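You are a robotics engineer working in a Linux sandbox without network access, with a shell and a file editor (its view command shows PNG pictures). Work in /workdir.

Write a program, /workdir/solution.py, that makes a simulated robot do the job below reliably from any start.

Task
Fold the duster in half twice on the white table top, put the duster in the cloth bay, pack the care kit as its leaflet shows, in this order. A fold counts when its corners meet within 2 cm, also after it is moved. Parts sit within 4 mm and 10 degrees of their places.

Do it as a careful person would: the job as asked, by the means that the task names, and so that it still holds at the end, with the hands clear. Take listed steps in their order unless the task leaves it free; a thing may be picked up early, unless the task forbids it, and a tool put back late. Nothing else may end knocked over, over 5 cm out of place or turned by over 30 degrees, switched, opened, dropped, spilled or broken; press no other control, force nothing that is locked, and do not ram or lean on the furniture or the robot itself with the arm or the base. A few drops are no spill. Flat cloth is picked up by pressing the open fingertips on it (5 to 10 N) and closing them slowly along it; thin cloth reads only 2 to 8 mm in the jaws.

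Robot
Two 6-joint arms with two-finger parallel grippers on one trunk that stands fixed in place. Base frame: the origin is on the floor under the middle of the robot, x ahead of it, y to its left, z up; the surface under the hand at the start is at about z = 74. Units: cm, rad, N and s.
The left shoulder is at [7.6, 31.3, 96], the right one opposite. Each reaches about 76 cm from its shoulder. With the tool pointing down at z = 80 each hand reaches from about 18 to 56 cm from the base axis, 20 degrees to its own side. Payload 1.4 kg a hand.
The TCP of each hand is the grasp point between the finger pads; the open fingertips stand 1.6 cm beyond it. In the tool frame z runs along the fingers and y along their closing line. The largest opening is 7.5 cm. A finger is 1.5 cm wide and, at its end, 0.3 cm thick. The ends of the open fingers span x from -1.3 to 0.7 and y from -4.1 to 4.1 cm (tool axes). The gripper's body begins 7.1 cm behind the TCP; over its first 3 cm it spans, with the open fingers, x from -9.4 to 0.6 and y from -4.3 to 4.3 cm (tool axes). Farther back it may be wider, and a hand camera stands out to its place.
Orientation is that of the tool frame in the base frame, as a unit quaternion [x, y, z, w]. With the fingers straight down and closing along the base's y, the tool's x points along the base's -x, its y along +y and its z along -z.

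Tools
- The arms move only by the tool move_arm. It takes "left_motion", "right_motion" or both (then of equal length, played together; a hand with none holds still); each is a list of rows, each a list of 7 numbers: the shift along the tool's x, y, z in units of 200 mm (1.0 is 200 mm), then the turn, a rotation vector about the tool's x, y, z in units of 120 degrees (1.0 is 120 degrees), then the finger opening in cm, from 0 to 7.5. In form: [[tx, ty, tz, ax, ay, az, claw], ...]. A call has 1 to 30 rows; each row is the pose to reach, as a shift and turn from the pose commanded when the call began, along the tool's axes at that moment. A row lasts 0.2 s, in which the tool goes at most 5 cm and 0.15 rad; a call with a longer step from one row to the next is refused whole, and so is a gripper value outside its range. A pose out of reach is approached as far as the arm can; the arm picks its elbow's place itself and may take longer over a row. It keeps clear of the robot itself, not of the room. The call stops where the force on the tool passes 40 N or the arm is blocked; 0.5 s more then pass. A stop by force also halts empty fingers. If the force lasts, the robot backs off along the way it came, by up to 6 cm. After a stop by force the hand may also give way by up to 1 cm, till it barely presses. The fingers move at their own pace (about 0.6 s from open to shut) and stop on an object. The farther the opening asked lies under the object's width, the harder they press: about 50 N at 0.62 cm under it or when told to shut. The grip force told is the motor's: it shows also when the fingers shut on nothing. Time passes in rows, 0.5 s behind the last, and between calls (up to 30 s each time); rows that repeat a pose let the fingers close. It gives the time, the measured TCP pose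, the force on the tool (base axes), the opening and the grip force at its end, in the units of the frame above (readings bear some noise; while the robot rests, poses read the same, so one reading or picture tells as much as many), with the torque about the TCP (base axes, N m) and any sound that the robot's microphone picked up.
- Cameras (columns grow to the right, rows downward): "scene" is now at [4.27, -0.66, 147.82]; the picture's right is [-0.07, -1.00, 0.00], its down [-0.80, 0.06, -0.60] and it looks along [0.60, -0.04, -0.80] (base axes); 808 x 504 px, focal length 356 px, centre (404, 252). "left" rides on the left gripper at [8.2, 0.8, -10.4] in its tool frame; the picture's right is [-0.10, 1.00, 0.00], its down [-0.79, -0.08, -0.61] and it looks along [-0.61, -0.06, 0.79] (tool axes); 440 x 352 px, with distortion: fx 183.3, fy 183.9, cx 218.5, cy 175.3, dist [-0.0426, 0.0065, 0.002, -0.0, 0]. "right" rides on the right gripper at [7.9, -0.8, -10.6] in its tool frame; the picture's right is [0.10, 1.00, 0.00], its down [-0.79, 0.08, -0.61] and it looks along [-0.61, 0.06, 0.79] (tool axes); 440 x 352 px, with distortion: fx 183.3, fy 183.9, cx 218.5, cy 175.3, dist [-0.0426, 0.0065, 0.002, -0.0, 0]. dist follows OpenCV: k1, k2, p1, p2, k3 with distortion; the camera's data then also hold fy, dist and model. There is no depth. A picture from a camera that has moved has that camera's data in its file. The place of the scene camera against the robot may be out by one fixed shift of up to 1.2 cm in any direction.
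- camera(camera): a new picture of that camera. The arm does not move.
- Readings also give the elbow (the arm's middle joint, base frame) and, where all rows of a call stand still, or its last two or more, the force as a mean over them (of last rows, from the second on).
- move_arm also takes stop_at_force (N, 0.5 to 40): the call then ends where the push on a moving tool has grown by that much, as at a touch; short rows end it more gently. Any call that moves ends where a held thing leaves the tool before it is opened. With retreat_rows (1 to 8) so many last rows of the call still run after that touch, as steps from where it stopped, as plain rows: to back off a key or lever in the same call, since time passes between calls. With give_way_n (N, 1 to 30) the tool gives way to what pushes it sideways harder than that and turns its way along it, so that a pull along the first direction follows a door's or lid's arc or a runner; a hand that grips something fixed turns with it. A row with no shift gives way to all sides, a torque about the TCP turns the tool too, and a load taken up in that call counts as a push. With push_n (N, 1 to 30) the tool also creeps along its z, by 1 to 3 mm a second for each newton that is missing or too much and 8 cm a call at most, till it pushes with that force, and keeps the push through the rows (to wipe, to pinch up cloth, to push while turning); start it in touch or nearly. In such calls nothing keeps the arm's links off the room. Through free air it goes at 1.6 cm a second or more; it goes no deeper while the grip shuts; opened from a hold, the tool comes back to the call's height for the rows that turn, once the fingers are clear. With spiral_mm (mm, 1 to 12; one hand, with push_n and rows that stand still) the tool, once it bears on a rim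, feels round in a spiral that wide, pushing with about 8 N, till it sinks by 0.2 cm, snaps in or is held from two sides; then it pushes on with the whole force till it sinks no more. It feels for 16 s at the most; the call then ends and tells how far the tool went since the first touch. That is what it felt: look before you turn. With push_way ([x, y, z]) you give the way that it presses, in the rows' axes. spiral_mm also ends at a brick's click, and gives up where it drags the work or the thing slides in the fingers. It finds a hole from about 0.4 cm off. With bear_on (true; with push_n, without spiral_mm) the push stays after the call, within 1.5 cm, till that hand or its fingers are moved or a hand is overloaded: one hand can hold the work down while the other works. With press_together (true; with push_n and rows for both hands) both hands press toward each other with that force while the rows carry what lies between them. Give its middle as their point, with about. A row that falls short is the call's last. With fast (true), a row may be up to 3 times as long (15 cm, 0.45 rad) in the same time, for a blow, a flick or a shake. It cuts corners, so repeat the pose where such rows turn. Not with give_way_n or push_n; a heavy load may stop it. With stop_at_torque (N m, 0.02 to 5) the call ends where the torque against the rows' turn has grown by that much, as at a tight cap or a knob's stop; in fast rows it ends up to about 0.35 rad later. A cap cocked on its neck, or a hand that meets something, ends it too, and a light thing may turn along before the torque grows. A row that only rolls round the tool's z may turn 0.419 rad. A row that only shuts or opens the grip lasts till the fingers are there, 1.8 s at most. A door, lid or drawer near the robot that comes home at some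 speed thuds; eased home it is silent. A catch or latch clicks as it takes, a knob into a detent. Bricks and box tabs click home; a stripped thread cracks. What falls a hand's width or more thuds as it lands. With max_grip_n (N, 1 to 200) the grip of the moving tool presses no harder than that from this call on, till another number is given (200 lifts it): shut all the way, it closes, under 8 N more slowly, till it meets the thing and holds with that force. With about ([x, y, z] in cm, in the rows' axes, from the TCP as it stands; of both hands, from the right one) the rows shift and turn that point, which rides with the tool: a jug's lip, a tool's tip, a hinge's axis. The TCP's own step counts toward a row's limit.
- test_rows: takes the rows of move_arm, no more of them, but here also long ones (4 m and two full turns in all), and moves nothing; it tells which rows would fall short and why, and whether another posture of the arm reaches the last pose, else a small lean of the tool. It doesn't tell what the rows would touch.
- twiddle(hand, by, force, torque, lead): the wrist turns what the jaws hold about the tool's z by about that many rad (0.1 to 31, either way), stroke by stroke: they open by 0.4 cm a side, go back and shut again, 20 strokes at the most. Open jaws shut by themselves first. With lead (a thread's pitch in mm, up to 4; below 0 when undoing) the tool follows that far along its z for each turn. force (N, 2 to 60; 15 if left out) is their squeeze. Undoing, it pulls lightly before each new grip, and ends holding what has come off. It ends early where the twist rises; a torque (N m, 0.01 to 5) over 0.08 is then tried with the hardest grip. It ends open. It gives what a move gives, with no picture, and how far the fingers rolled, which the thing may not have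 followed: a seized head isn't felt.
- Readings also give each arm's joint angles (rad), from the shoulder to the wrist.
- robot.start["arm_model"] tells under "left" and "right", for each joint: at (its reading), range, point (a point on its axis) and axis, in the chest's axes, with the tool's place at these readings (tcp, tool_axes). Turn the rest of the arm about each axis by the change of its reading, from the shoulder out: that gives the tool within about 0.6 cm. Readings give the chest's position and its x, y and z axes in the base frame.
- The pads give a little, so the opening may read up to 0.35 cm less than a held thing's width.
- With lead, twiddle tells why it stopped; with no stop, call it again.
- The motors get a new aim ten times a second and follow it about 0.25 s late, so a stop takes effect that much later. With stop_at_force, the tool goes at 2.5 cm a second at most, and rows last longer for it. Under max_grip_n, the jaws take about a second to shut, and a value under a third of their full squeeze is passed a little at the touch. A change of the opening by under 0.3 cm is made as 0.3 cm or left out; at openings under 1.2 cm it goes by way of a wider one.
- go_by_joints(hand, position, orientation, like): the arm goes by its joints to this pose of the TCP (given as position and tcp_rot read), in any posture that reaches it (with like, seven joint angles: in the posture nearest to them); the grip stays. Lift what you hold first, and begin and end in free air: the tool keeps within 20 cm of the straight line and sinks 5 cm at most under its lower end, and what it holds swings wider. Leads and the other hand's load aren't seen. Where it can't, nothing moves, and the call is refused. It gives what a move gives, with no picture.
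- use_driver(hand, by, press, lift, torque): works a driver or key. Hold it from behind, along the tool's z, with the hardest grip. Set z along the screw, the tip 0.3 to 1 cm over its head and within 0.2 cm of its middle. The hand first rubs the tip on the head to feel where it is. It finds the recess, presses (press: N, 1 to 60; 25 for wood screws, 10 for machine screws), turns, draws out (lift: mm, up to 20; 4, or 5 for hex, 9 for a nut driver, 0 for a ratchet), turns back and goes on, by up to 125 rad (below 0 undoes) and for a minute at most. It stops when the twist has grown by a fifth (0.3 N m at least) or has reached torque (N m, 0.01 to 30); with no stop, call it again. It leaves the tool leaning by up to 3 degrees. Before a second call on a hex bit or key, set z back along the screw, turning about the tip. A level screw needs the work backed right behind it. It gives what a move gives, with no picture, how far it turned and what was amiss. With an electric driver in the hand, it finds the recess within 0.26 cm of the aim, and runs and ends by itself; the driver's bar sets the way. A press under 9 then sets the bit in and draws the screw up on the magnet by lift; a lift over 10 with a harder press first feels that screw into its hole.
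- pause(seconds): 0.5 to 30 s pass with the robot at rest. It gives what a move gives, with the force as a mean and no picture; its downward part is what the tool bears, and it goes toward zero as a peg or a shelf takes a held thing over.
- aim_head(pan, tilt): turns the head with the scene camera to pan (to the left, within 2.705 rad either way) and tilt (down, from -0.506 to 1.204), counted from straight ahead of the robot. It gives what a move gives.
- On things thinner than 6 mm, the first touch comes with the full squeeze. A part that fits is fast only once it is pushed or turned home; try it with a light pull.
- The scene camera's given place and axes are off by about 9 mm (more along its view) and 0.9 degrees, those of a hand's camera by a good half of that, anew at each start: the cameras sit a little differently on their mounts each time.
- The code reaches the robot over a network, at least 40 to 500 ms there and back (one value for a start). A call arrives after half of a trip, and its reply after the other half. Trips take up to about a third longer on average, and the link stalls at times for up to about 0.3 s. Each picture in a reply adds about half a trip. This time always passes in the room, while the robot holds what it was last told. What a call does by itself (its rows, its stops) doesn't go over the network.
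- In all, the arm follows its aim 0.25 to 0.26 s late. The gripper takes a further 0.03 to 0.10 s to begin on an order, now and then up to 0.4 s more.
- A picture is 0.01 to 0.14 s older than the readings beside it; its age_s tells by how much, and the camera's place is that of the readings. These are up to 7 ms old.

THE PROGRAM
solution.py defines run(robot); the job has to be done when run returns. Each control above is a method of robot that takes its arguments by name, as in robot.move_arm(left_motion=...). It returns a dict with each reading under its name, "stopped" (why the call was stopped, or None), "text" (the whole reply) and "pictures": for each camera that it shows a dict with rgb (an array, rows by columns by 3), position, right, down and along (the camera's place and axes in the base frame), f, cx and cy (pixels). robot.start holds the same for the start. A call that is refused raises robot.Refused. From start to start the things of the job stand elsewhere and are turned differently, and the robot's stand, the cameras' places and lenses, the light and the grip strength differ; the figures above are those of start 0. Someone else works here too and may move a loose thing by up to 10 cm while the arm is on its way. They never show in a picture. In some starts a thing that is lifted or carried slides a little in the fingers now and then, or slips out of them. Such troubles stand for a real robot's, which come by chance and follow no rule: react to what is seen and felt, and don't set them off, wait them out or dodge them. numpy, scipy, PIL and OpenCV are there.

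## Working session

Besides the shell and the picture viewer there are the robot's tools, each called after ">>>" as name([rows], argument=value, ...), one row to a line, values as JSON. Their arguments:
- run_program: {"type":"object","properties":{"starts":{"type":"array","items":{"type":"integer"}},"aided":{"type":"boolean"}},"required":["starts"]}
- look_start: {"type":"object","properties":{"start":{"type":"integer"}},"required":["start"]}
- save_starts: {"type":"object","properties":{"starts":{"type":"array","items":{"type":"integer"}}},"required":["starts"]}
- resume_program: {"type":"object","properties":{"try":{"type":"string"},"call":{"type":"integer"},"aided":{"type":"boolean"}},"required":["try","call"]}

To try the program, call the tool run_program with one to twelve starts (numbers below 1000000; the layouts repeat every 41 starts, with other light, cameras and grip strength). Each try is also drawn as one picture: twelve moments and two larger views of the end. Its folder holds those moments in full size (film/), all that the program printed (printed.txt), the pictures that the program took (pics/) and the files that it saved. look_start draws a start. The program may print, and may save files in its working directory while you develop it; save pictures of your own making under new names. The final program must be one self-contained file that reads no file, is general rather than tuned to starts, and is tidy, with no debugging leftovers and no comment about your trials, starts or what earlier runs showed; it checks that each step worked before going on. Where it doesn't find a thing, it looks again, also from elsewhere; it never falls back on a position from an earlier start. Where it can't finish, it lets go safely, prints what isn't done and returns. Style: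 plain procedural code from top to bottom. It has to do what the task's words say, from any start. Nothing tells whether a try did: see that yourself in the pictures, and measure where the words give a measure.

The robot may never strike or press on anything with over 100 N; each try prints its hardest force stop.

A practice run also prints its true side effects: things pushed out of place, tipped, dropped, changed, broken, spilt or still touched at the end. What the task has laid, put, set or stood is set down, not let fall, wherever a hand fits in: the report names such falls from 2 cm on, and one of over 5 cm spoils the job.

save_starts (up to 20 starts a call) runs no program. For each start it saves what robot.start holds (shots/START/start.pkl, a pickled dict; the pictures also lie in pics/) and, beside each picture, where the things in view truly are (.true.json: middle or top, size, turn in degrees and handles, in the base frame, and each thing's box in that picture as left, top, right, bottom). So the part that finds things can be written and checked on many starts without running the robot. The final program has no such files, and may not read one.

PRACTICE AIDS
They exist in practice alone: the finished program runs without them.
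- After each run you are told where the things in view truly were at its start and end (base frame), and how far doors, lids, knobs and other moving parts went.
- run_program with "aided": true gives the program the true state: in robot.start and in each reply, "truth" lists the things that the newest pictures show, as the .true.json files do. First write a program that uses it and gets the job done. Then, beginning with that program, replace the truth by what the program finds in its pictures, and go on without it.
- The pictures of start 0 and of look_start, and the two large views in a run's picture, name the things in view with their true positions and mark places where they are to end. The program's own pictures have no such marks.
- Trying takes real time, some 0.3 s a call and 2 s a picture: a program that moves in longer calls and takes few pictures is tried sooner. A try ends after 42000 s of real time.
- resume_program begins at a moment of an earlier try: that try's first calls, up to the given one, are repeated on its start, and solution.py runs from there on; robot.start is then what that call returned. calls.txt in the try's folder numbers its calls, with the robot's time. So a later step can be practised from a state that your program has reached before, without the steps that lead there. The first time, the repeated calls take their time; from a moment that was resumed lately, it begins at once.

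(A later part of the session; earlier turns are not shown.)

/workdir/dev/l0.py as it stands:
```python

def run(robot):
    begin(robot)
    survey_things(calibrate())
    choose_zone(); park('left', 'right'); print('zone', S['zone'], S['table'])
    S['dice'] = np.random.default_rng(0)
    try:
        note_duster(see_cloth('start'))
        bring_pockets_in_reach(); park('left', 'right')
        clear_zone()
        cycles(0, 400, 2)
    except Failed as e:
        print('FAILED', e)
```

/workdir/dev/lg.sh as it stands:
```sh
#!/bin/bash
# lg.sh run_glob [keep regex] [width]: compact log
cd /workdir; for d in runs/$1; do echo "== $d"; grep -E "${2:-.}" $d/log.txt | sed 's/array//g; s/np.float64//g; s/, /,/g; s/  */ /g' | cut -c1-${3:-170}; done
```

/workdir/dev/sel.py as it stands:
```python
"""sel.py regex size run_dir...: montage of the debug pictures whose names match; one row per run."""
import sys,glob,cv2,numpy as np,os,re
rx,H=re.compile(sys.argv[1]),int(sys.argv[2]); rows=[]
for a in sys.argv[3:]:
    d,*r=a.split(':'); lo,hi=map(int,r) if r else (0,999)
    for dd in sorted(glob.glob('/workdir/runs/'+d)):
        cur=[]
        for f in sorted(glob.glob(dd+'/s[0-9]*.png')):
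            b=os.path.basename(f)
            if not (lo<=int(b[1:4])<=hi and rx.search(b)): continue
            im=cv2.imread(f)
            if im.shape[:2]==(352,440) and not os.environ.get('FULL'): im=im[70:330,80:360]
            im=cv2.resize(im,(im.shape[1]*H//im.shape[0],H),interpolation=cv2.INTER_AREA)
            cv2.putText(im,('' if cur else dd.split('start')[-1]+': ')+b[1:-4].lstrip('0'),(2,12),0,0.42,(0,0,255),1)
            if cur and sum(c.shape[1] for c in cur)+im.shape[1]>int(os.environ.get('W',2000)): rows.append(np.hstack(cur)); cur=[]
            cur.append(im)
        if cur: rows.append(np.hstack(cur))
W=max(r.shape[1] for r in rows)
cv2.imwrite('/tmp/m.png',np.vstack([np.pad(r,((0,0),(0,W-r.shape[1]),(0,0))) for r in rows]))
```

>>> run_program(starts=[2,4,6,7,9,12,13,14,15,16,17,18], aided=true)

```text
start 2: the program ran to its end; ended at 495 s after 296 calls; force stops 0; side effects: none; picture: runs/076_start2/film.png
truly, at the start (base frame, cm): duster middle [44.5, -6.2, 76.3], its own corners [[39.2, -7.3, 74.1], [45.0, -16.7, 75.5], [38.6, -6.6, 78.0], [44.6, 5.8, 74.6]], 22% lying open; white table top top [61.0, -7.0, 74.0], turned -90.0 degrees; cloth bay top [54.5, -39.5, 74.4], turned -90.0 degrees; worktop oil bottle middle [54.6, 32.1, 79.6], turned -110.0 degrees; green beeswax tin middle [65.1, 9.5, 76.3], turned -67.0 degrees; touch up pot middle [45.0, 12.3, 76.9], turned 78.0 degrees; cork block middle [34.2, 31.3, 77.7], turned -7.0 degrees; brown filler stick middle [34.9, 21.3, 77.0], turned -69.0 degrees; white filler stick middle [70.2, 33.0, 77.0], turned -44.0 degrees; black filler stick middle [35.5, 37.4, 77.0], turned -117.0 degrees; yellow filler stick middle [71.4, 21.4, 77.0], turned -151.0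 degrees; care kit caddy middle [48.1, -39.5, 75.7], turned -90.0 degrees; folded shorts middle [46.0, 73.8, 76.4], turned -89.0 degrees; folded shorts middle [45.4, 72.9, 74.8], turned -91.0 degrees
truly, at the end (base frame, cm): duster middle [45.7, -4.5, 75.4], its own corners [[36.7, -17.7, 74.5], [48.5, -7.0, 74.1], [58.8, -2.8, 74.1], [45.2, -13.6, 74.3]], 32% lying open; white table top top [61.0, -7.0, 74.0], turned -90.0 degrees; cloth bay top [54.5, -39.5, 74.4], turned -90.0 degrees; worktop oil bottle middle [54.6, 32.1, 79.6], turned -110.0 degrees; green beeswax tin middle [43.6, 27.0, 76.3], turned -46.0 degrees; touch up pot middle [45.1, 40.8, 76.9], turned 118.0 degrees; cork block middle [34.2, 31.3, 77.7], turned -7.0 degrees; brown filler stick middle [34.9, 21.3, 77.0], turned -69.0 degrees; white filler stick middle [70.2, 33.0, 77.0], turned -44.0 degrees; black filler stick middle [35.5, 37.4, 77.0], turned -117.0 degrees; yellow filler stick middle [71.4, 21.4, 77.0], turned -151.0 degrees; care kit caddy middle [48.1, -39.5, 75.7], turned -90.0 degrees; care kit leaflet middle [80.2, -30.7, 87.3], turned -99.0 degrees

start 4: the program ran to its end; ended at 601 s after 362 calls; force stops 0; side effects: none; picture: runs/076_start4/film.png
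truly, at the start (base frame, cm): duster middle [40.5, -19.1, 76.1], its own corners [[37.0, -22.6, 74.1], [45.7, -28.6, 74.9], [37.5, -24.2, 78.6], [35.1, -7.2, 74.1]], 21% lying open; white table top top [51.0, -17.0, 74.0], turned -90.0 degrees; cloth bay top [44.5, -49.5, 74.4], turned -90.0 degrees; worktop oil bottle middle [32.6, -2.7, 79.6], turned 57.0 degrees; green beeswax tin middle [22.9, -3.2, 76.3], turned 127.0 degrees; touch up pot middle [28.3, 30.3, 76.9], turned 30.0 degrees; cork block middle [47.9, 3.0, 77.7], turned -7.0 degrees; brown filler stick middle [61.2, 21.8, 77.0], turned 145.0 degrees; white filler stick middle [22.6, 9.9, 77.0], turned 152.0 degrees; black filler stick middle [50.2, 10.1, 77.0], turned 86.0 degrees; yellow filler stick middle [38.6, 20.3, 77.0], turned -48.0 degrees; folded shorts middle [36.0, 63.8, 76.4], turned -89.0 degrees; folded shorts middle [35.4, 62.9, 74.8], turned -91.0 degrees; care kit caddy middle [38.1, -49.5, 75.7], turned -90.0 degrees; level middle [56.5, 70.0, 75.8], turned -84.0 degrees
truly, at the end (base frame, cm): duster middle [46.2, -6.6, 74.7], its own corners [[54.1, 6.5, 76.9], [45.7, 2.0, 74.1], [30.7, -18.7, 74.1], [51.8, -18.6, 75.9]], 60% lying open; white table top top [51.0, -17.0, 74.0], turned -90.0 degrees; green beeswax tin middle [46.6, 29.2, 76.3], turned 171.0 degrees; touch up pot middle [28.3, 30.3, 76.9], turned 30.0 degrees; brown filler stick middle [61.2, 21.8, 77.0], turned 145.0 degrees; white filler stick middle [37.1, 27.2, 77.0], turned 175.0 degrees; black filler stick middle [28.7, 21.7, 77.0], turned 69.0 degrees; yellow filler stick middle [38.5, 21.8, 77.0], turned -55.0 degrees; care kit leaflet middle [67.3, -46.7, 87.3], turned -90.0 degrees; care kit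 caddy middle [38.1, -49.5, 75.7], turned -90.0 degrees

start 6: the program ran to its end; ended at 597 s after 396 calls; force stops 0; side effects: none; picture: runs/076_start6/film.png
truly, at the start (base frame, cm): duster middle [36.2, -2.5, 76.1], its own corners [[32.0, -5.7, 74.1], [41.3, -10.2, 74.1], [33.0, -6.4, 75.9], [27.2, 6.9, 74.1]], 21% lying open; white table top top [51.0, -2.0, 74.0], turned -90.0 degrees; cloth bay top [44.5, -34.5, 74.4], turned -90.0 degrees; worktop oil bottle middle [48.4, 45.8, 79.6], turned 71.0 degrees; green beeswax tin middle [41.7, 27.5, 76.3], turned -25.0 degrees; touch up pot middle [54.2, 21.0, 76.9], turned -137.0 degrees; cork block middle [34.0, 44.9, 77.7], turned 142.0 degrees; brown filler stick middle [37.4, 35.9, 77.0], turned 140.0 degrees; white filler stick middle [55.0, 37.2, 77.0], turned -130.0 degrees; black filler stick middle [25.4, 14.3, 77.0], turned 154.0 degrees; yellow filler stick middle [33.2, 14.3, 77.0], turned 72.0 degrees; care kit caddy middle [38.1, -34.5, 75.7], turned -90.0 degrees
truly, at the end (base frame, cm): duster middle [50.9, -2.1, 75.2], its own corners [[50.2, 14.5, 75.6], [49.3, 0.9, 74.1], [52.7, -15.5, 74.1], [46.2, -11.9, 74.1]], 25% lying open; white table top top [51.0, -2.0, 74.0], turned -90.0 degrees; worktop oil bottle middle [48.4, 45.8, 79.6], turned 71.0 degrees; green beeswax tin middle [41.8, 27.7, 76.3], turned -24.0 degrees; cork block middle [34.0, 44.9, 77.7], turned 142.0 degrees; yellow filler stick middle [31.0, 30.3, 77.0], turned 92.0 degrees; care kit leaflet middle [71.5, -31.3, 87.3], turned -85.0 degrees; care kit caddy middle [39.3, -34.6, 75.7], turned -90.0 degrees

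start 7: the program ran to its end; ended at 621 s after 518 calls; force stops 0; side effects: none; picture: runs/076_start7/film.png
truly, at the start (base frame, cm): duster middle [38.2, -7.2, 76.0], its own corners [[35.4, -12.6, 74.1], [43.7, -16.1, 74.1], [33.9, -11.5, 77.5], [33.6, 4.1, 74.1]], 21% lying open; white table top top [46.0, -7.0, 74.0], turned -90.0 degrees; cloth bay top [39.5, -39.5, 74.4], turned -90.0 degrees; worktop oil bottle middle [22.2, 23.3, 79.6], turned 63.0 degrees; green beeswax tin middle [23.9, 35.4, 76.3], turned 66.0 degrees; touch up pot middle [40.4, 30.3, 76.9], turned -177.0 degrees; cork block middle [49.1, 24.3, 77.7], turned 154.0 degrees; brown filler stick middle [41.5, 24.4, 77.0], turned 149.0 degrees; white filler stick middle [53.2, 8.3, 77.0], turned -5.0 degrees; black filler stick middle [36.1, 15.5, 77.0], turned 90.0 degrees; yellow filler stick middle [22.9, 12.4, 77.0], turned -117.0 degrees; care kit caddy middle [33.1, -39.5, 75.7], turned -90.0 degrees; care kit leaflet middle [66.0, -35.8, 87.3], turned -98.0 degrees
truly, at the end (base frame, cm): duster middle [39.5, 11.7, 75.7], its own corners [[47.9, 9.6, 74.3], [36.0, 16.5, 74.2], [33.3, 21.1, 74.1], [41.4, 3.7, 74.1]], 24% lying open; white table top top [46.0, -7.0, 74.0], turned -90.0 degrees; cloth bay top [42.7, -47.6, 74.4], turned -94.0 degrees; worktop oil bottle middle [35.5, 38.6, 79.6], turned 128.0 degrees; green beeswax tin middle [23.9, 35.4, 76.3], turned 66.0 degrees; touch up pot middle [40.4, 30.3, 76.9], turned -177.0 degrees; cork block middle [49.1, 24.3, 77.7], turned 154.0 degrees; brown filler stick middle [43.6, 27.8, 74.9], turned 149.0 degrees; white filler stick middle [45.9, 36.9, 77.0], turned -79.0 degrees; black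 filler stick middle [27.6, 45.1, 77.0], turned 126.0 degrees; yellow filler stick middle [31.9, 27.0, 77.0], turned -95.0 degrees; care kit leaflet middle [66.0, -35.8, 87.3], turned -98.0 degrees

start 9: the program ran to its end; ended at 604 s after 358 calls; force stops 0; side effects: none; picture: runs/076_start9/film.png
truly, at the start (base frame, cm): duster middle [46.4, -18.3, 76.2], its own corners [[41.6, -18.1, 74.1], [44.7, -27.9, 74.1], [39.1, -16.8, 77.1], [54.7, -7.0, 74.1]], 21% lying open; white table top top [51.0, -17.0, 74.0], turned -90.0 degrees; cloth bay top [44.5, -49.5, 74.4], turned -90.0 degrees; worktop oil bottle middle [61.0, 15.2, 79.6], turned 125.0 degrees; green beeswax tin middle [61.8, 27.5, 76.3], turned -39.0 degrees; touch up pot middle [48.6, 19.8, 76.9], turned 40.0 degrees; cork block middle [43.2, 5.3, 77.7], turned 29.0 degrees; brown filler stick middle [38.8, 16.2, 77.0], turned -14.0 degrees; white filler stick middle [54.3, 7.5, 77.0], turned 112.0 degrees; black filler stick middle [33.5, 22.1, 77.0], turned -97.0 degrees; yellow filler stick middle [37.0, -0.3, 77.0], turned 32.0 degrees; folded shorts middle [36.0, 63.8, 76.4], turned -89.0 degrees; folded shorts middle [35.4, 62.9, 74.8], turned -91.0 degrees; care kit caddy middle [38.1, -49.5, 75.7], turned -90.0 degrees; level middle [56.5, 70.0, 75.8], turned -84.0 degrees
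truly, at the end (base frame, cm): duster middle [50.5, -8.0, 75.8], its own corners [[39.4, -10.3, 74.1], [49.1, -11.3, 74.3], [51.3, 1.6, 76.6], [54.5, 0.9, 74.8]], 22% lying open; white table top top [51.0, -17.0, 74.0], turned -90.0 degrees; touch up pot middle [48.6, 19.8, 76.9], turned 40.0 degrees; cork block middle [49.2, 34.9, 77.7], turned 97.0 degrees; brown filler stick middle [27.0, 27.2, 77.0], turned -49.0 degrees; black filler stick middle [33.5, 22.1, 77.0], turned -97.0 degrees; yellow filler stick middle [43.1, 26.9, 77.0], turned 86.0 degrees; care kit caddy middle [38.1, -49.5, 75.7], turned -90.0 degrees; care kit leaflet middle [71.8, -51.1, 87.3], turned -92.0 degrees

start 12: the program ran to its end; ended at 636 s after 343 calls; force stops 0; side effects: none; picture: runs/076_start12/film.png
truly, at the start (base frame, cm): duster middle [42.4, -13.5, 76.0], its own corners [[37.6, -16.2, 74.3], [45.8, -22.8, 74.1], [36.9, -16.3, 74.4], [36.5, -2.3, 74.1]], 23% lying open; white table top top [51.0, -17.0, 74.0], turned -90.0 degrees; cloth bay top [44.5, -49.5, 74.4], turned -90.0 degrees; worktop oil bottle middle [61.1, 29.4, 79.6], turned -97.0 degrees; green beeswax tin middle [41.2, 16.0, 76.3], turned 34.0 degrees; touch up pot middle [28.5, 17.6, 76.9], turned 148.0 degrees; cork block middle [29.4, -2.3, 77.7], turned 172.0 degrees; brown filler stick middle [60.0, 19.8, 77.0], turned -166.0 degrees; white filler stick middle [21.5, 10.1, 77.0], turned -27.0 degrees; black filler stick middle [53.8, 19.3, 77.0], turned -145.0 degrees; yellow filler stick middle [27.7, 22.5, 77.0], turned 180.0 degrees; care kit caddy middle [38.1, -49.5, 75.7], turned -90.0 degrees; folded shorts middle [36.0, 63.8, 76.4], turned -89.0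 degrees; folded shorts middle [35.4, 62.9, 74.8], turned -91.0 degrees; care kit leaflet middle [69.9, -46.5, 87.3], turned -94.0 degrees
truly, at the end (base frame, cm): duster middle [37.8, -11.6, 75.5], its own corners [[24.4, -5.2, 74.1], [40.5, -17.1, 74.1], [43.2, 1.3, 74.1], [26.7, -14.6, 75.7]], 33% lying open; white table top top [51.0, -17.0, 74.0], turned -90.0 degrees; cloth bay top [44.5, -49.5, 74.4], turned -90.0 degrees; worktop oil bottle middle [61.1, 29.4, 79.6], turned -97.0 degrees; green beeswax tin middle [41.9, 26.7, 76.3], turned 48.0 degrees; touch up pot middle [40.4, 35.9, 76.9], turned -158.0 degrees; cork block middle [50.2, 33.8, 77.7], turned -86.0 degrees; brown filler stick middle [60.0, 19.8, 77.0], turned -166.0 degrees; white filler stick middle [32.9, 32.0, 77.0], turned 5.0 degrees; black filler stick middle [53.8, 19.3, 77.0], turned -145.0 degrees; yellow filler stick middle [27.7, 22.5, 77.0], turned 180.0 degrees

start 13: the program ran to its end; ended at 542 s after 347 calls; force stops 0; side effects: none; picture: runs/076_start13/film.png
truly, at the start (base frame, cm): duster middle [40.3, -5.9, 76.1], its own corners [[36.4, -9.4, 74.1], [45.4, -14.4, 74.1], [36.1, -11.2, 77.9], [33.3, 4.3, 74.1]], 22% lying open; white table top top [56.0, -7.0, 74.0], turned -90.0 degrees; cloth bay top [49.5, -39.5, 74.4], turned -90.0 degrees; worktop oil bottle middle [68.9, 29.8, 79.6], turned -76.0 degrees; green beeswax tin middle [40.9, 44.3, 76.3], turned 132.0 degrees; touch up pot middle [67.2, 3.7, 76.9], turned -157.0 degrees; cork block middle [40.9, 20.5, 77.7], turned 104.0 degrees; brown filler stick middle [60.2, 23.1, 77.0], turned 45.0 degrees; white filler stick middle [30.2, 6.6, 77.0], turned 34.0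 degrees; black filler stick middle [46.2, 13.8, 77.0], turned 19.0 degrees; yellow filler stick middle [64.4, 13.8, 77.0], turned 48.0 degrees; care kit caddy middle [43.1, -39.5, 75.7], turned -90.0 degrees; folded shorts middle [41.0, 73.8, 76.4], turned -89.0 degrees; folded shorts middle [40.4, 72.9, 74.8], turned -91.0 degrees
truly, at the end (base frame, cm): duster middle [38.8, -9.5, 74.8], its own corners [[38.7, -3.5, 74.1], [40.2, -2.1, 74.1], [49.2, 1.9, 74.5], [37.6, -7.0, 75.0]], 34% lying open; white table top top [56.0, -7.0, 74.0], turned -90.0 degrees; cloth bay top [49.5, -39.5, 74.4], turned -90.0 degrees; worktop oil bottle middle [68.9, 29.8, 79.6], turned -76.0 degrees; green beeswax tin middle [40.9, 44.3, 76.3], turned 132.0 degrees; touch up pot middle [67.2, 3.7, 76.9], turned -157.0 degrees; cork block middle [33.6, 25.4, 77.7], turned 81.0 degrees; brown filler stick middle [60.2, 23.1, 77.0], turned 45.0 degrees; white filler stick middle [33.9, 35.7, 77.0], turned 101.0 degrees; black filler stick middle [41.8, 33.3, 77.0], turned 6.0 degrees; yellow filler stick middle [42.4, 28.9, 74.9], turned -97.0 degrees; care kit caddy middle [43.1, -39.5, 75.7], turned -90.0 degrees; folded shorts middle [41.0, 73.8, 76.4], turned -89.0 degrees; folded shorts middle [40.4, 72.9, 74.8], turned -91.0 degrees

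start 14: the program ran to its end; ended at 567 s after 429 calls; force stops 0; side effects: none; picture: runs/076_start14/film.png
truly, at the start (base frame, cm): duster middle [35.6, 2.2, 76.0], its own corners [[30.9, 1.5, 74.1], [37.1, -7.0, 74.1], [29.6, -0.6, 76.0], [33.2, 14.6, 74.1]], 22% lying open; white table top top [51.0, -2.0, 74.0], turned -90.0 degrees; cloth bay top [44.5, -34.5, 74.4], turned -90.0 degrees; worktop oil bottle middle [31.4, 37.7, 79.6], turned 133.0 degrees; green beeswax tin middle [48.7, 27.4, 76.3], turned -168.0 degrees; touch up pot middle [45.0, 39.6, 76.9], turned 2.0 degrees; cork block middle [34.3, 27.7, 77.7], turned 118.0 degrees; brown filler stick middle [22.6, 14.2, 77.0], turned 57.0 degrees; white filler stick middle [23.5, 41.7, 77.0], turned 75.0 degrees; black filler stick middle [34.0, 18.7, 77.0], turned 141.0 degrees; yellow filler stick middle [56.1, 31.6, 77.0], turned -2.0 degrees; care kit caddy middle [38.1, -34.5, 75.7], turned -90.0 degrees
truly, at the end (base frame, cm): duster middle [38.2, -1.6, 74.6], its own corners [[37.1, -13.5, 74.2], [36.8, 5.6, 74.4], [41.3, 9.1, 74.1], [40.6, 8.4, 74.1]], 29% lying open; white table top top [51.0, -2.0, 74.0], turned -90.0 degrees; worktop oil bottle middle [31.4, 37.7, 79.6], turned 133.0 degrees; green beeswax tin middle [48.7, 27.4, 76.3], turned -168.0 degrees; cork block middle [34.3, 27.7, 77.7], turned 118.0 degrees; brown filler stick middle [32.8, 46.9, 77.0], turned 123.0 degrees; white filler stick middle [23.5, 41.7, 77.0], turned 75.0 degrees; black filler stick middle [40.8, 47.0, 77.0], turned -153.0 degrees; yellow filler stick middle [56.1, 31.6, 77.0], turned -2.0 degrees; care kit caddy middle [38.6, -34.5, 75.7], turned -90.0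 degrees; care kit leaflet middle [71.8, -32.3, 87.3], turned -86.0 degrees

start 15: the program ran to its end; ended at 592 s after 378 calls; force stops 0; side effects: none; picture: runs/076_start15/film.png
truly, at the start (base frame, cm): duster middle [47.3, -9.1, 75.8], its own corners [[42.2, -9.1, 74.1], [44.8, -19.0, 74.1], [42.1, -11.7, 78.5], [49.1, 3.6, 74.1]], 21% lying open; white table top top [56.0, -7.0, 74.0], turned -90.0 degrees; cloth bay top [49.5, -39.5, 74.4], turned -90.0 degrees; worktop oil bottle middle [67.1, 21.2, 79.6], turned -138.0 degrees; green beeswax tin middle [48.8, 21.9, 76.3], turned -124.0 degrees; touch up pot middle [45.2, 47.0, 76.9], turned 136.0 degrees; cork block middle [39.2, 6.2, 77.7], turned -95.0 degrees; brown filler stick middle [39.3, 14.7, 77.0], turned 131.0 degrees; white filler stick middle [31.4, 37.5, 77.0], turned 21.0 degrees; black filler stick middle [26.8, 33.3, 77.0], turned -44.0 degrees; yellow filler stick middle [24.6, 20.0, 77.0], turned 170.0 degrees; care kit caddy middle [43.1, -39.5, 75.7], turned -90.0 degrees
truly, at the end (base frame, cm): duster middle [43.5, -5.3, 74.8], its own corners [[45.7, 14.0, 77.1], [41.4, -5.3, 74.1], [47.3, -23.2, 74.1], [28.8, -2.8, 74.1]], 50% lying open; white table top top [56.0, -7.0, 74.0], turned -90.0 degrees; cloth bay top [49.5, -39.5, 74.4], turned -90.0 degrees; worktop oil bottle middle [35.2, 29.7, 79.6], turned -129.0 degrees; green beeswax tin middle [27.3, 23.8, 76.3], turned -171.0 degrees; cork block middle [47.7, 33.8, 77.7], turned -85.0 degrees; white filler stick middle [31.4, 37.5, 77.0], turned 21.0 degrees; black filler stick middle [26.8, 33.3, 77.0], turned -44.0 degrees; yellow filler stick middle [39.2, 39.9, 77.0], turned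 -164.0 degrees; care kit caddy middle [43.1, -39.5, 75.7], turned -90.0 degrees; care kit leaflet middle [76.8, -43.7, 87.3], turned -94.0 degrees

start 16: the program ran to its end; ended at 632 s after 456 calls; force stops 0; side effects: none; picture: runs/076_start16/film.png
truly, at the start (base frame, cm): duster middle [40.4, -4.7, 75.9], its own corners [[35.8, -5.4, 74.1], [42.1, -15.2, 74.1], [35.8, -7.2, 78.9], [39.0, 9.1, 74.1]], 21% lying open; white table top top [51.0, -2.0, 74.0], turned -90.0 degrees; cloth bay top [44.5, -34.5, 74.4], turned -90.0 degrees; worktop oil bottle middle [41.3, 34.2, 79.6], turned -41.0 degrees; green beeswax tin middle [63.5, 15.5, 76.3], turned -156.0 degrees; touch up pot middle [48.6, 20.6, 76.9], turned -43.0 degrees; cork block middle [24.2, 32.4, 77.7], turned -54.0 degrees; brown filler stick middle [23.1, 15.9, 77.0], turned 147.0 degrees; white filler stick middle [30.9, 12.1, 77.0], turned 3.0 degrees; black filler stick middle [40.8, 18.8, 77.0], turned 100.0 degrees; yellow filler stick middle [36.3, 22.9, 77.0], turned 56.0 degrees; care kit caddy middle [38.1, -34.5, 75.7], turned -90.0 degrees
truly, at the end (base frame, cm): duster middle [43.5, -1.3, 74.3], its own corners [[27.1, 10.8, 74.1], [33.0, -15.3, 74.1], [59.5, -12.6, 76.0], [53.2, 9.4, 76.0]], 93% lying open; white table top top [51.0, -2.0, 74.0], turned -90.0 degrees; green beeswax tin middle [50.8, 28.0, 76.3], turned -144.0 degrees; cork block middle [24.2, 32.4, 77.7], turned -54.0 degrees; white filler stick middle [38.6, 46.5, 77.0], turned 27.0 degrees; black filler stick middle [32.6, 26.1, 77.0], turned 82.0 degrees; yellow filler stick middle [30.6, 48.4, 77.0], turned 126.0 degrees; care kit leaflet middle [73.3, -26.9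, 87.3], turned -91.0 degrees; care kit caddy middle [39.2, -34.4, 75.7], turned -90.0 degrees

start 17: the program ran to its end; ended at 552 s after 321 calls; force stops 0; side effects: none; picture: runs/076_start17/film.png
truly, at the start (base frame, cm): duster middle [43.4, 9.2, 76.2], its own corners [[39.3, 7.1, 74.1], [45.1, -2.2, 74.1], [39.2, 3.6, 77.7], [44.3, 22.1, 74.4]], 21% lying open; white table top top [61.0, 3.0, 74.0], turned -90.0 degrees; cloth bay top [54.5, -29.5, 74.4], turned -90.0 degrees; worktop oil bottle middle [69.7, 15.0, 79.6], turned 161.0 degrees; green beeswax tin middle [58.2, 37.2, 76.3], turned -173.0 degrees; touch up pot middle [43.2, 54.0, 76.9], turned -123.0 degrees; cork block middle [35.6, 25.1, 77.7], turned -32.0 degrees; brown filler stick middle [56.8, 15.1, 77.0], turned -97.0 degrees; white filler stick middle [49.6, 35.0, 77.0], turned 3.0 degrees; black filler stick middle [35.5, 35.7, 77.0], turned -104.0 degrees; yellow filler stick middle [45.0, 34.7, 77.0], turned 88.0 degrees; care kit caddy middle [48.1, -29.5, 75.7], turned -90.0 degrees
truly, at the end (base frame, cm): duster middle [45.2, 4.4, 74.4], its own corners [[59.9, -9.0, 75.0], [33.1, -8.0, 74.3], [29.5, 17.8, 74.1], [57.9, 17.6, 75.4]], 90% lying open; white table top top [61.0, 3.0, 74.0], turned -90.0 degrees; worktop oil bottle middle [36.4, 45.4, 79.6], turned -142.0 degrees; touch up pot middle [43.2, 54.0, 76.9], turned -123.0 degrees; cork block middle [32.9, 55.6, 77.7], turned 43.0 degrees; black filler stick middle [35.5, 35.7, 77.0], turned -104.0 degrees; care kit caddy middle [48.1, -29.5, 75.7], turned -90.0 degrees; care kit leaflet middle [81.9, -24.5, 87.3], turned -97.0 degrees

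start 18: the program ran to its end; ended at 548 s after 345 calls; force stops 0; side effects: none; picture: runs/076_start18/film.png
truly, at the start (base frame, cm): duster middle [52.9, -1.7, 75.9], its own corners [[47.8, -1.3, 74.1], [49.8, -13.3, 74.1], [47.7, -2.7, 77.8], [57.2, 10.9, 74.1]], 24% lying open; white table top top [66.0, -2.0, 74.0], turned -90.0 degrees; cloth bay top [59.5, -34.5, 74.4], turned -90.0 degrees; worktop oil bottle middle [62.3, 35.2, 79.6], turned -18.0 degrees; green beeswax tin middle [54.7, 47.6, 76.3], turned 117.0 degrees; touch up pot middle [51.6, 31.0, 76.9], turned 11.0 degrees; cork block middle [47.0, 11.4, 77.7], turned 31.0 degrees; brown filler stick middle [35.4, 23.2, 77.0], turned 173.0 degrees; white filler stick middle [41.9, 48.9, 77.0], turned 143.0 degrees; black filler stick middle [41.9, 19.4, 77.0], turned -96.0 degrees; yellow filler stick middle [56.0, 25.9, 77.0], turned 152.0 degrees; care kit caddy middle [53.1, -34.5, 75.7], turned -90.0 degrees
truly, at the end (base frame, cm): duster middle [59.1, -34.6, 75.2], its own corners [[53.3, -25.6, 75.4], [53.3, -27.5, 74.5], [53.9, -26.5, 74.5], [62.8, -39.2, 76.6]], 24% lying open; white table top top [66.0, -2.0, 74.0], turned -90.0 degrees; cloth bay top [59.5, -34.5, 74.4], turned -90.0 degrees; worktop oil bottle middle [62.3, 35.2, 79.6], turned -18.0 degrees; green beeswax tin middle [54.7, 47.6, 76.3], turned 117.0 degrees; touch up pot middle [51.6, 31.0, 76.9], turned 11.0 degrees; cork block middle [50.4, 38.7, 77.7], turned 98.0 degrees; brown filler stick middle [42.5, 38.8, 77.0], turned -167.0 degrees; white filler stick middle [41.9, 48.9, 77.0], turned 143.0 degrees; black filler stick middle [40.3, 30.6, 77.0], turned -89.0 degrees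; yellow filler stick middle [56.0, 25.9, 77.0], turned 152.0 degrees; care kit caddy middle [53.1, -34.5, 75.7], turned -90.0 degrees; care kit leaflet middle [85.7, -28.8, 87.3], turned -83.0 degrees
```

```bash
cd /workdir; W=2000 python3 dev/sel.py 'Tturn|Tends|Ttrail|Tloop' 150 076_start2 076_start4 076_start6 076_start7 076_start9 076_start12; dev/lg.sh '076_start*' 'TURN|ENDS|TRAIL|EDGE|LOST|PLAY|FAILED|STRIP|is_s|PACKET|BAY' 110 | head -170
```

```text
== runs/076_start12
 207.4 TURN 25.6 left 1 3 False
 259.9 TURN 24.4 left -1 0 False
 298.5 PLAY None ['left hand out of reach,approached as far as the arm can: row 6 (row 6: the arm would meet t
 299.6 PLAY None ['left hand out of reach,approached as far as the arm can: row 1 (row 1: the arm would meet t
 307.9 PLAY None ['left hand out of reach,approached as far as the arm can: row 12 (row 12: the arm would meet
 315.7 ENDS 16.7
 380.3 TURN 24.1 left 1 2 False
 437.1 ENDS 15.7
 476.7 PLAY None ['right hand out of reach,approached as far as the arm can: row 16 (row 16: the arm would mee
 477.9 PLAY None ['left hand out of reach,approached as far as the arm can: row 1 (row 1: the arm would meet t
 479.1 PLAY None ['right hand out of reach,approached as far as the arm can: row 1 (row 1: the arm would meet 
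 498.6 TRAIL
 515.6 PLAY stopped in row 12 (left hand): the held thing left the tool; the commanded pose is now the measure
 539.7 TURN 26.9 right -1 1 False
 574.1 PLAY None ["right hand out of reach,approached as far as the arm can: row 17 (row 17: the arm would mee
 575.3 PLAY None ["right hand out of reach,approached as far as the arm can: row 1 (row 1: the arm would meet 
 589.1 TURN 20.4 right 1 2 False
 625.7 PLAY None ['right hand out of reach,approached as far as the arm can: row 5 (row 5: the arm would meet 
 626.9 PLAY None ['right hand out of reach,approached as far as the arm can: row 1 (row 1: the arm would meet 
 634.9 PLAY None ['right hand out of reach,approached as far as the arm can: row 8 (row 8: the arm would meet 
== runs/076_start13
 131.8 TURN 24.0 left 1 2 False
 172.3 TURN 13.4 left 1 3 False
 219.6 TURN 26.6 left -1 0 True
 245.9 PLAY stopped in row 12 (right hand): the held thing left the tool; the commanded pose is now the measur
 256.6 PLAY None ['left hand out of reach,approached as far as the arm can: row 7 (row 7: the arm would meet t
 257.4 PLAY None ['left hand out of reach,approached as far as the arm can: row 1 (row 1: the arm would meet t
 264.0 PLAY None ['left hand out of reach,approached as far as the arm can: row 13 (row 13: the arm would meet
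 270.4 ENDS 18.5
 317.2 TURN 27.3 left 1 2 False
 363.4 TURN 32.9 right -1 3 False
 403.2 EDGE 6 False False
 448.2 EDGE 6 True True
 486.6 PLAY None ["left hand out of reach,approached as far as the arm can: row 8 (row 8: the arm would meet t
 493.4 is_strip 14.545653343200684 29.810781478881836 0.9409771594544712
 493.4 STRIP (0.8 0.5 1.4) (-28.8 0.3 0.1) (-29.1 -2.6 0.1) max 30.1
 526.9 LOST 0.17 0.24 ['second_fold']
== runs/076_start14
 110.4 TURN 20.1 left 1 1 False
 142.4 PLAY None ["left hand out of reach,approached as far as the arm can: row 17 (row 17: the arm would meet
 143.2 PLAY None ["left hand out of reach,approached as far as the arm can: row 1 (row 1: the arm would meet t
 161.9 TURN 21.4 left 1 2 True
 189.7 PLAY stopped in row 10 (left hand): the held thing left the tool; the commanded pose is now the measure
 191.2 PLAY stopped in row 3 (left hand): the held thing left the tool; the commanded pose is now the measured
 217.3 TURN 22.3 left 1 3 False
 256.4 TURN 20.6 right -1 0 False
 262.8 PLAY None ['left hand out of reach,approached as far as the arm can: row 23 (row 23: the arm would meet
 262.8 LOST 5.03 5.29 ['spread_more','turn_out','take_up']
 276.0 ENDS 11.1
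 311.4 PLAY None ['right hand out of reach,approached as far as the arm can: row 2 (row 2: the arm would meet 
 326.5 TURN 24.1 left -1 2 False
 356.3 PLAY None ['left hand out of reach,approached as far as the arm can: row 7 (row 7: the arm would meet t
 357.3 PLAY None ['left hand out of reach,approached as far as the arm can: row 1 (row 1: the arm would meet t
 363.6 PLAY None ['left hand out of reach,approached as far as the arm can: row 11 (row 11: the arm would meet
 369.9 ENDS 19.7
 418.2 EDGE 8 False False
 461.0 EDGE 8 True True
 510.1 is_strip 14.736283302307129 30.290163040161133 0.926480387742464
 510.1 STRIP (0.2 0.4 1.6) (-28.0 0.4 0.1) (-28.2 -3.2 0.1) max 28.6
== runs/076_start15
 172.2 ENDS 14.8
 192.5 PLAY stopped in row 4 (left hand): the held thing left the tool; the commanded pose is now the measured
 224.4 TURN 27.0 right -1 1 False
 254.9 PLAY None ["right hand out of reach,approached as far as the arm can: row 17 (row 17: the arm would mee
 255.8 PLAY None ["right hand out of reach,approached as far as the arm can: row 1 (row 1: the arm would meet 
 266.2 TURN 26.1 right 1 2 True
 290.4 PLAY None ['right hand out of reach,approached as far as the arm can: row 6 (row 6: the arm would meet 
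 291.3 PLAY None ['right hand out of reach,approached as far as the arm can: row 1 (row 1: the arm would meet 
 307.1 PLAY None ['right hand out of reach,approached as far as the arm can: row 12 (row 12: the arm would mee
 313.6 EDGE 3 False False
 313.6 TURN 27.8 right -1 3 False
 359.9 TURN 26.8 right 1 0 False
 389.4 PLAY None ['right hand out of reach,approached as far as the arm can: row 5 (row 5: the arm would meet 
 390.4 PLAY None ['right hand out of reach,approached as far as the arm can: row 2 (row 2: the arm would meet 
 395.9 PLAY None ['right hand out of reach,approached as far as the arm can: row 7 (row 7: the arm would meet 
 402.4 TRAIL
 442.5 ENDS 12.2
 487.5 ENDS 14.9
 541.9 ENDS 21.1
== runs/076_start16
 212.7 TURN 22.9 left 1 3 False
 261.4 TURN 25.2 left -1 0 False
 293.9 PLAY None ['left hand out of reach,approached as far as the arm can: row 7 (row 7: the arm would meet t
 294.8 PLAY None ['left hand out of reach,approached as far as the arm can: row 1 (row 1: the arm would meet t
 301.6 PLAY None ['left hand out of reach,approached as far as the arm can: row 12 (row 12: the arm would meet
 308.4 TURN 24.8 left 1 1 True
 343.8 PLAY None ["left hand out of reach,approached as far as the arm can: row 17 (row 17: the arm would meet
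 344.7 PLAY None ["left hand out of reach,approached as far as the arm can: row 1 (row 1: the arm would meet t
 356.0 TURN 25.2 left -1 2 False
 366.4 LOST 5.28 5.25 ['spread_more','turn_out','take_up']
 384.4 TURN 25.1 left -1 3 False
 394.9 LOST 5.18 5.15 ['spread_more','turn_out','take_up']
 412.5 TURN 25.1 left -1 0 False
 449.8 PLAY None ['left hand out of reach,approached as far as the arm can: row 9 (row 9: the arm would meet t
 452.1 PLAY None ["left hand out of reach,approached as far as the arm can: row 8 (row 8: the arm would meet t
 460.1 PLAY None ['left hand out of reach,approached as far as the arm can: row 13 (row 13: the arm would meet
 467.7 ENDS 19.5
 513.3 EDGE 9 False False
 513.3 ENDS 21.1
 585.7 ENDS 9.3
== runs/076_start17
 139.3 TURN 22.4 right -1 1 False
 187.2 TURN 27.2 right 1 2 False
 218.1 PLAY None ['right hand out of reach,approached as far as the arm can: row 7 (row 7: the arm would meet 
 219.0 PLAY None ['right hand out of reach,approached as far as the arm can: row 1 (row 1: the arm would meet 
 226.4 PLAY None ['right hand out of reach,approached as far as the arm can: row 12 (row 12: the arm would mee
 233.1 TRAIL
 251.8 PLAY stopped in row 6 (right hand): the held thing left the tool; the commanded pose is now the measure
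 273.7 TURN 25.4 left -1 0 False
 305.0 PLAY None ['left hand out of reach,approached as far as the arm can: row 8 (row 8: the arm would meet t
 305.9 PLAY None ['left hand out of reach,approached as far as the arm can: row 1 (row 1: the arm would meet t
 312.7 PLAY None ['left hand out of reach,approached as far as the arm can: row 12 (row 12: the arm would meet
 319.6 ENDS 12.7
 374.9 ENDS 21.8
 422.4 EDGE 6 False False
 469.2 ENDS 28.5
 512.7 EDGE 7 False False
== runs/076_start18
 119.5 TURN 20.5 right 1 1 False
 163.4 TURN 30.7 left -1 2 False
 187.2 PLAY stopped in row 3 (left hand): the arm was blocked (arm near the other arm); the commanded pose is 
 188.1 PLAY None ['left hand out of reach,approached as far as the arm can: row 1 (row 1: the arm would meet t
 189.0 PLAY None ['left hand out of reach,approached as far as the arm can: row 1 (row 1: the arm would meet t
 194.9 PLAY None ['left hand out of reach,approached as far as the arm can: row 8 (row 8: the arm would meet t
 195.8 PLAY None ['left hand out of reach,approached as far as the arm can: row 1 (row 1: the arm would meet t
 202.8 PLAY None ['left hand out of reach,approached as far as the arm can: row 10 (row 10: the arm would meet
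 209.3 TURN 32.8 left -1 3 False
 235.0 PLAY None ["right hand out of reach,approached as far as the arm can: row 10 (row 10: the arm can't tak
 239.9 PLAY None ['right hand out of reach,approached as far as the arm can: row 12 (row 12: the arm would mee
 240.9 PLAY None ['right hand out of reach,approached as far as the arm can: row 1 (row 1: the arm would meet 
 251.0 TURN 34.5 right -1 0 False
 296.3 TURN 29.4 left 1 1 False
 336.2 EDGE 5 False False
 379.8 EDGE 5 True True
 431.2 is_strip 14.858856201171875 30.264122009277344 0.9514634635765817
 431.2 STRIP (-0.9 0.4 0.5) (-29.9 0.6 0.3) (-29.0 0.6 0.1) max 29.9
 494.8 is_square 15.05730152130127 15.06570816040039 0.9368268711683062
 504.7 PACKET (-0.9 0.6 0.1) (1.2 -0.1 1.3) (-11.3 -11.9 1.6) max 17.1
== runs/076_start2
 90.8 TURN 22.3 left 1 1 False
 140.3 ENDS 10.6
 182.5 PLAY stopped in row 12 (right hand): the held thing left the tool; the commanded pose is now the measur
 207.9 ENDS 26.3
 255.6 TURN 34.2 left 1 0 False
 294.4 TURN 32.4 right -1 1 False
 332.7 EDGE 5 False False
 373.6 TURN 30.4 left 1 2 False
 417.4 TURN 25.8 right -1 3 False
 456.6 TURN 32.8 right 1 0 False
 487.4 PLAY None ['right hand out of reach,approached as far as the arm can: row 7 (row 7: the arm would meet 
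 488.2 PLAY None ['right hand out of reach,approached as far as the arm can: row 1 (row 1: the arm would meet 
 494.4 PLAY None ['right hand out of reach,approached as far as the arm can: row 12 (row 12: the arm would mee
== runs/076_start4
 189.2 ENDS 11.5
 213.2 PLAY stopped in row 5 (left hand): the held thing left the tool; the commanded pose is now the measured
 221.3 PLAY stopped in row 7 (left hand): the held thing left the tool; the commanded pose is now the measured
 272.7 TURN 18.9 left -1 3 False
 280.5 LOST 5.16 5.24 ['spread_more','turn_out','take_up']
 296.9 TURN 16.1 left -1 0 False
 327.1 PLAY None ['left hand out of reach,approached as far as the arm can: row 5 (row 5: the arm would meet t
 328.1 PLAY None ['left hand out of reach,approached as far as the arm can: row 1 (row 1: the arm would meet t
 331.9 PLAY None ['right hand out of reach,approached as far as the arm can: row 3 (row 3: the arm would meet 
 333.9 PLAY None ['left hand out of reach,approached as far as the arm can: row 6 (row 6: the arm would meet t
 341.0 TRAIL
 394.8 ENDS 22.9
 417.8 PLAY stopped in row 12 (left hand): the held thing left the tool; the commanded pose is now the measure
 443.6 TURN 33.9 left 1 3 False
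 484.4 TURN 22.8 left 1 0 False
 538.6 ENDS 21.1
```

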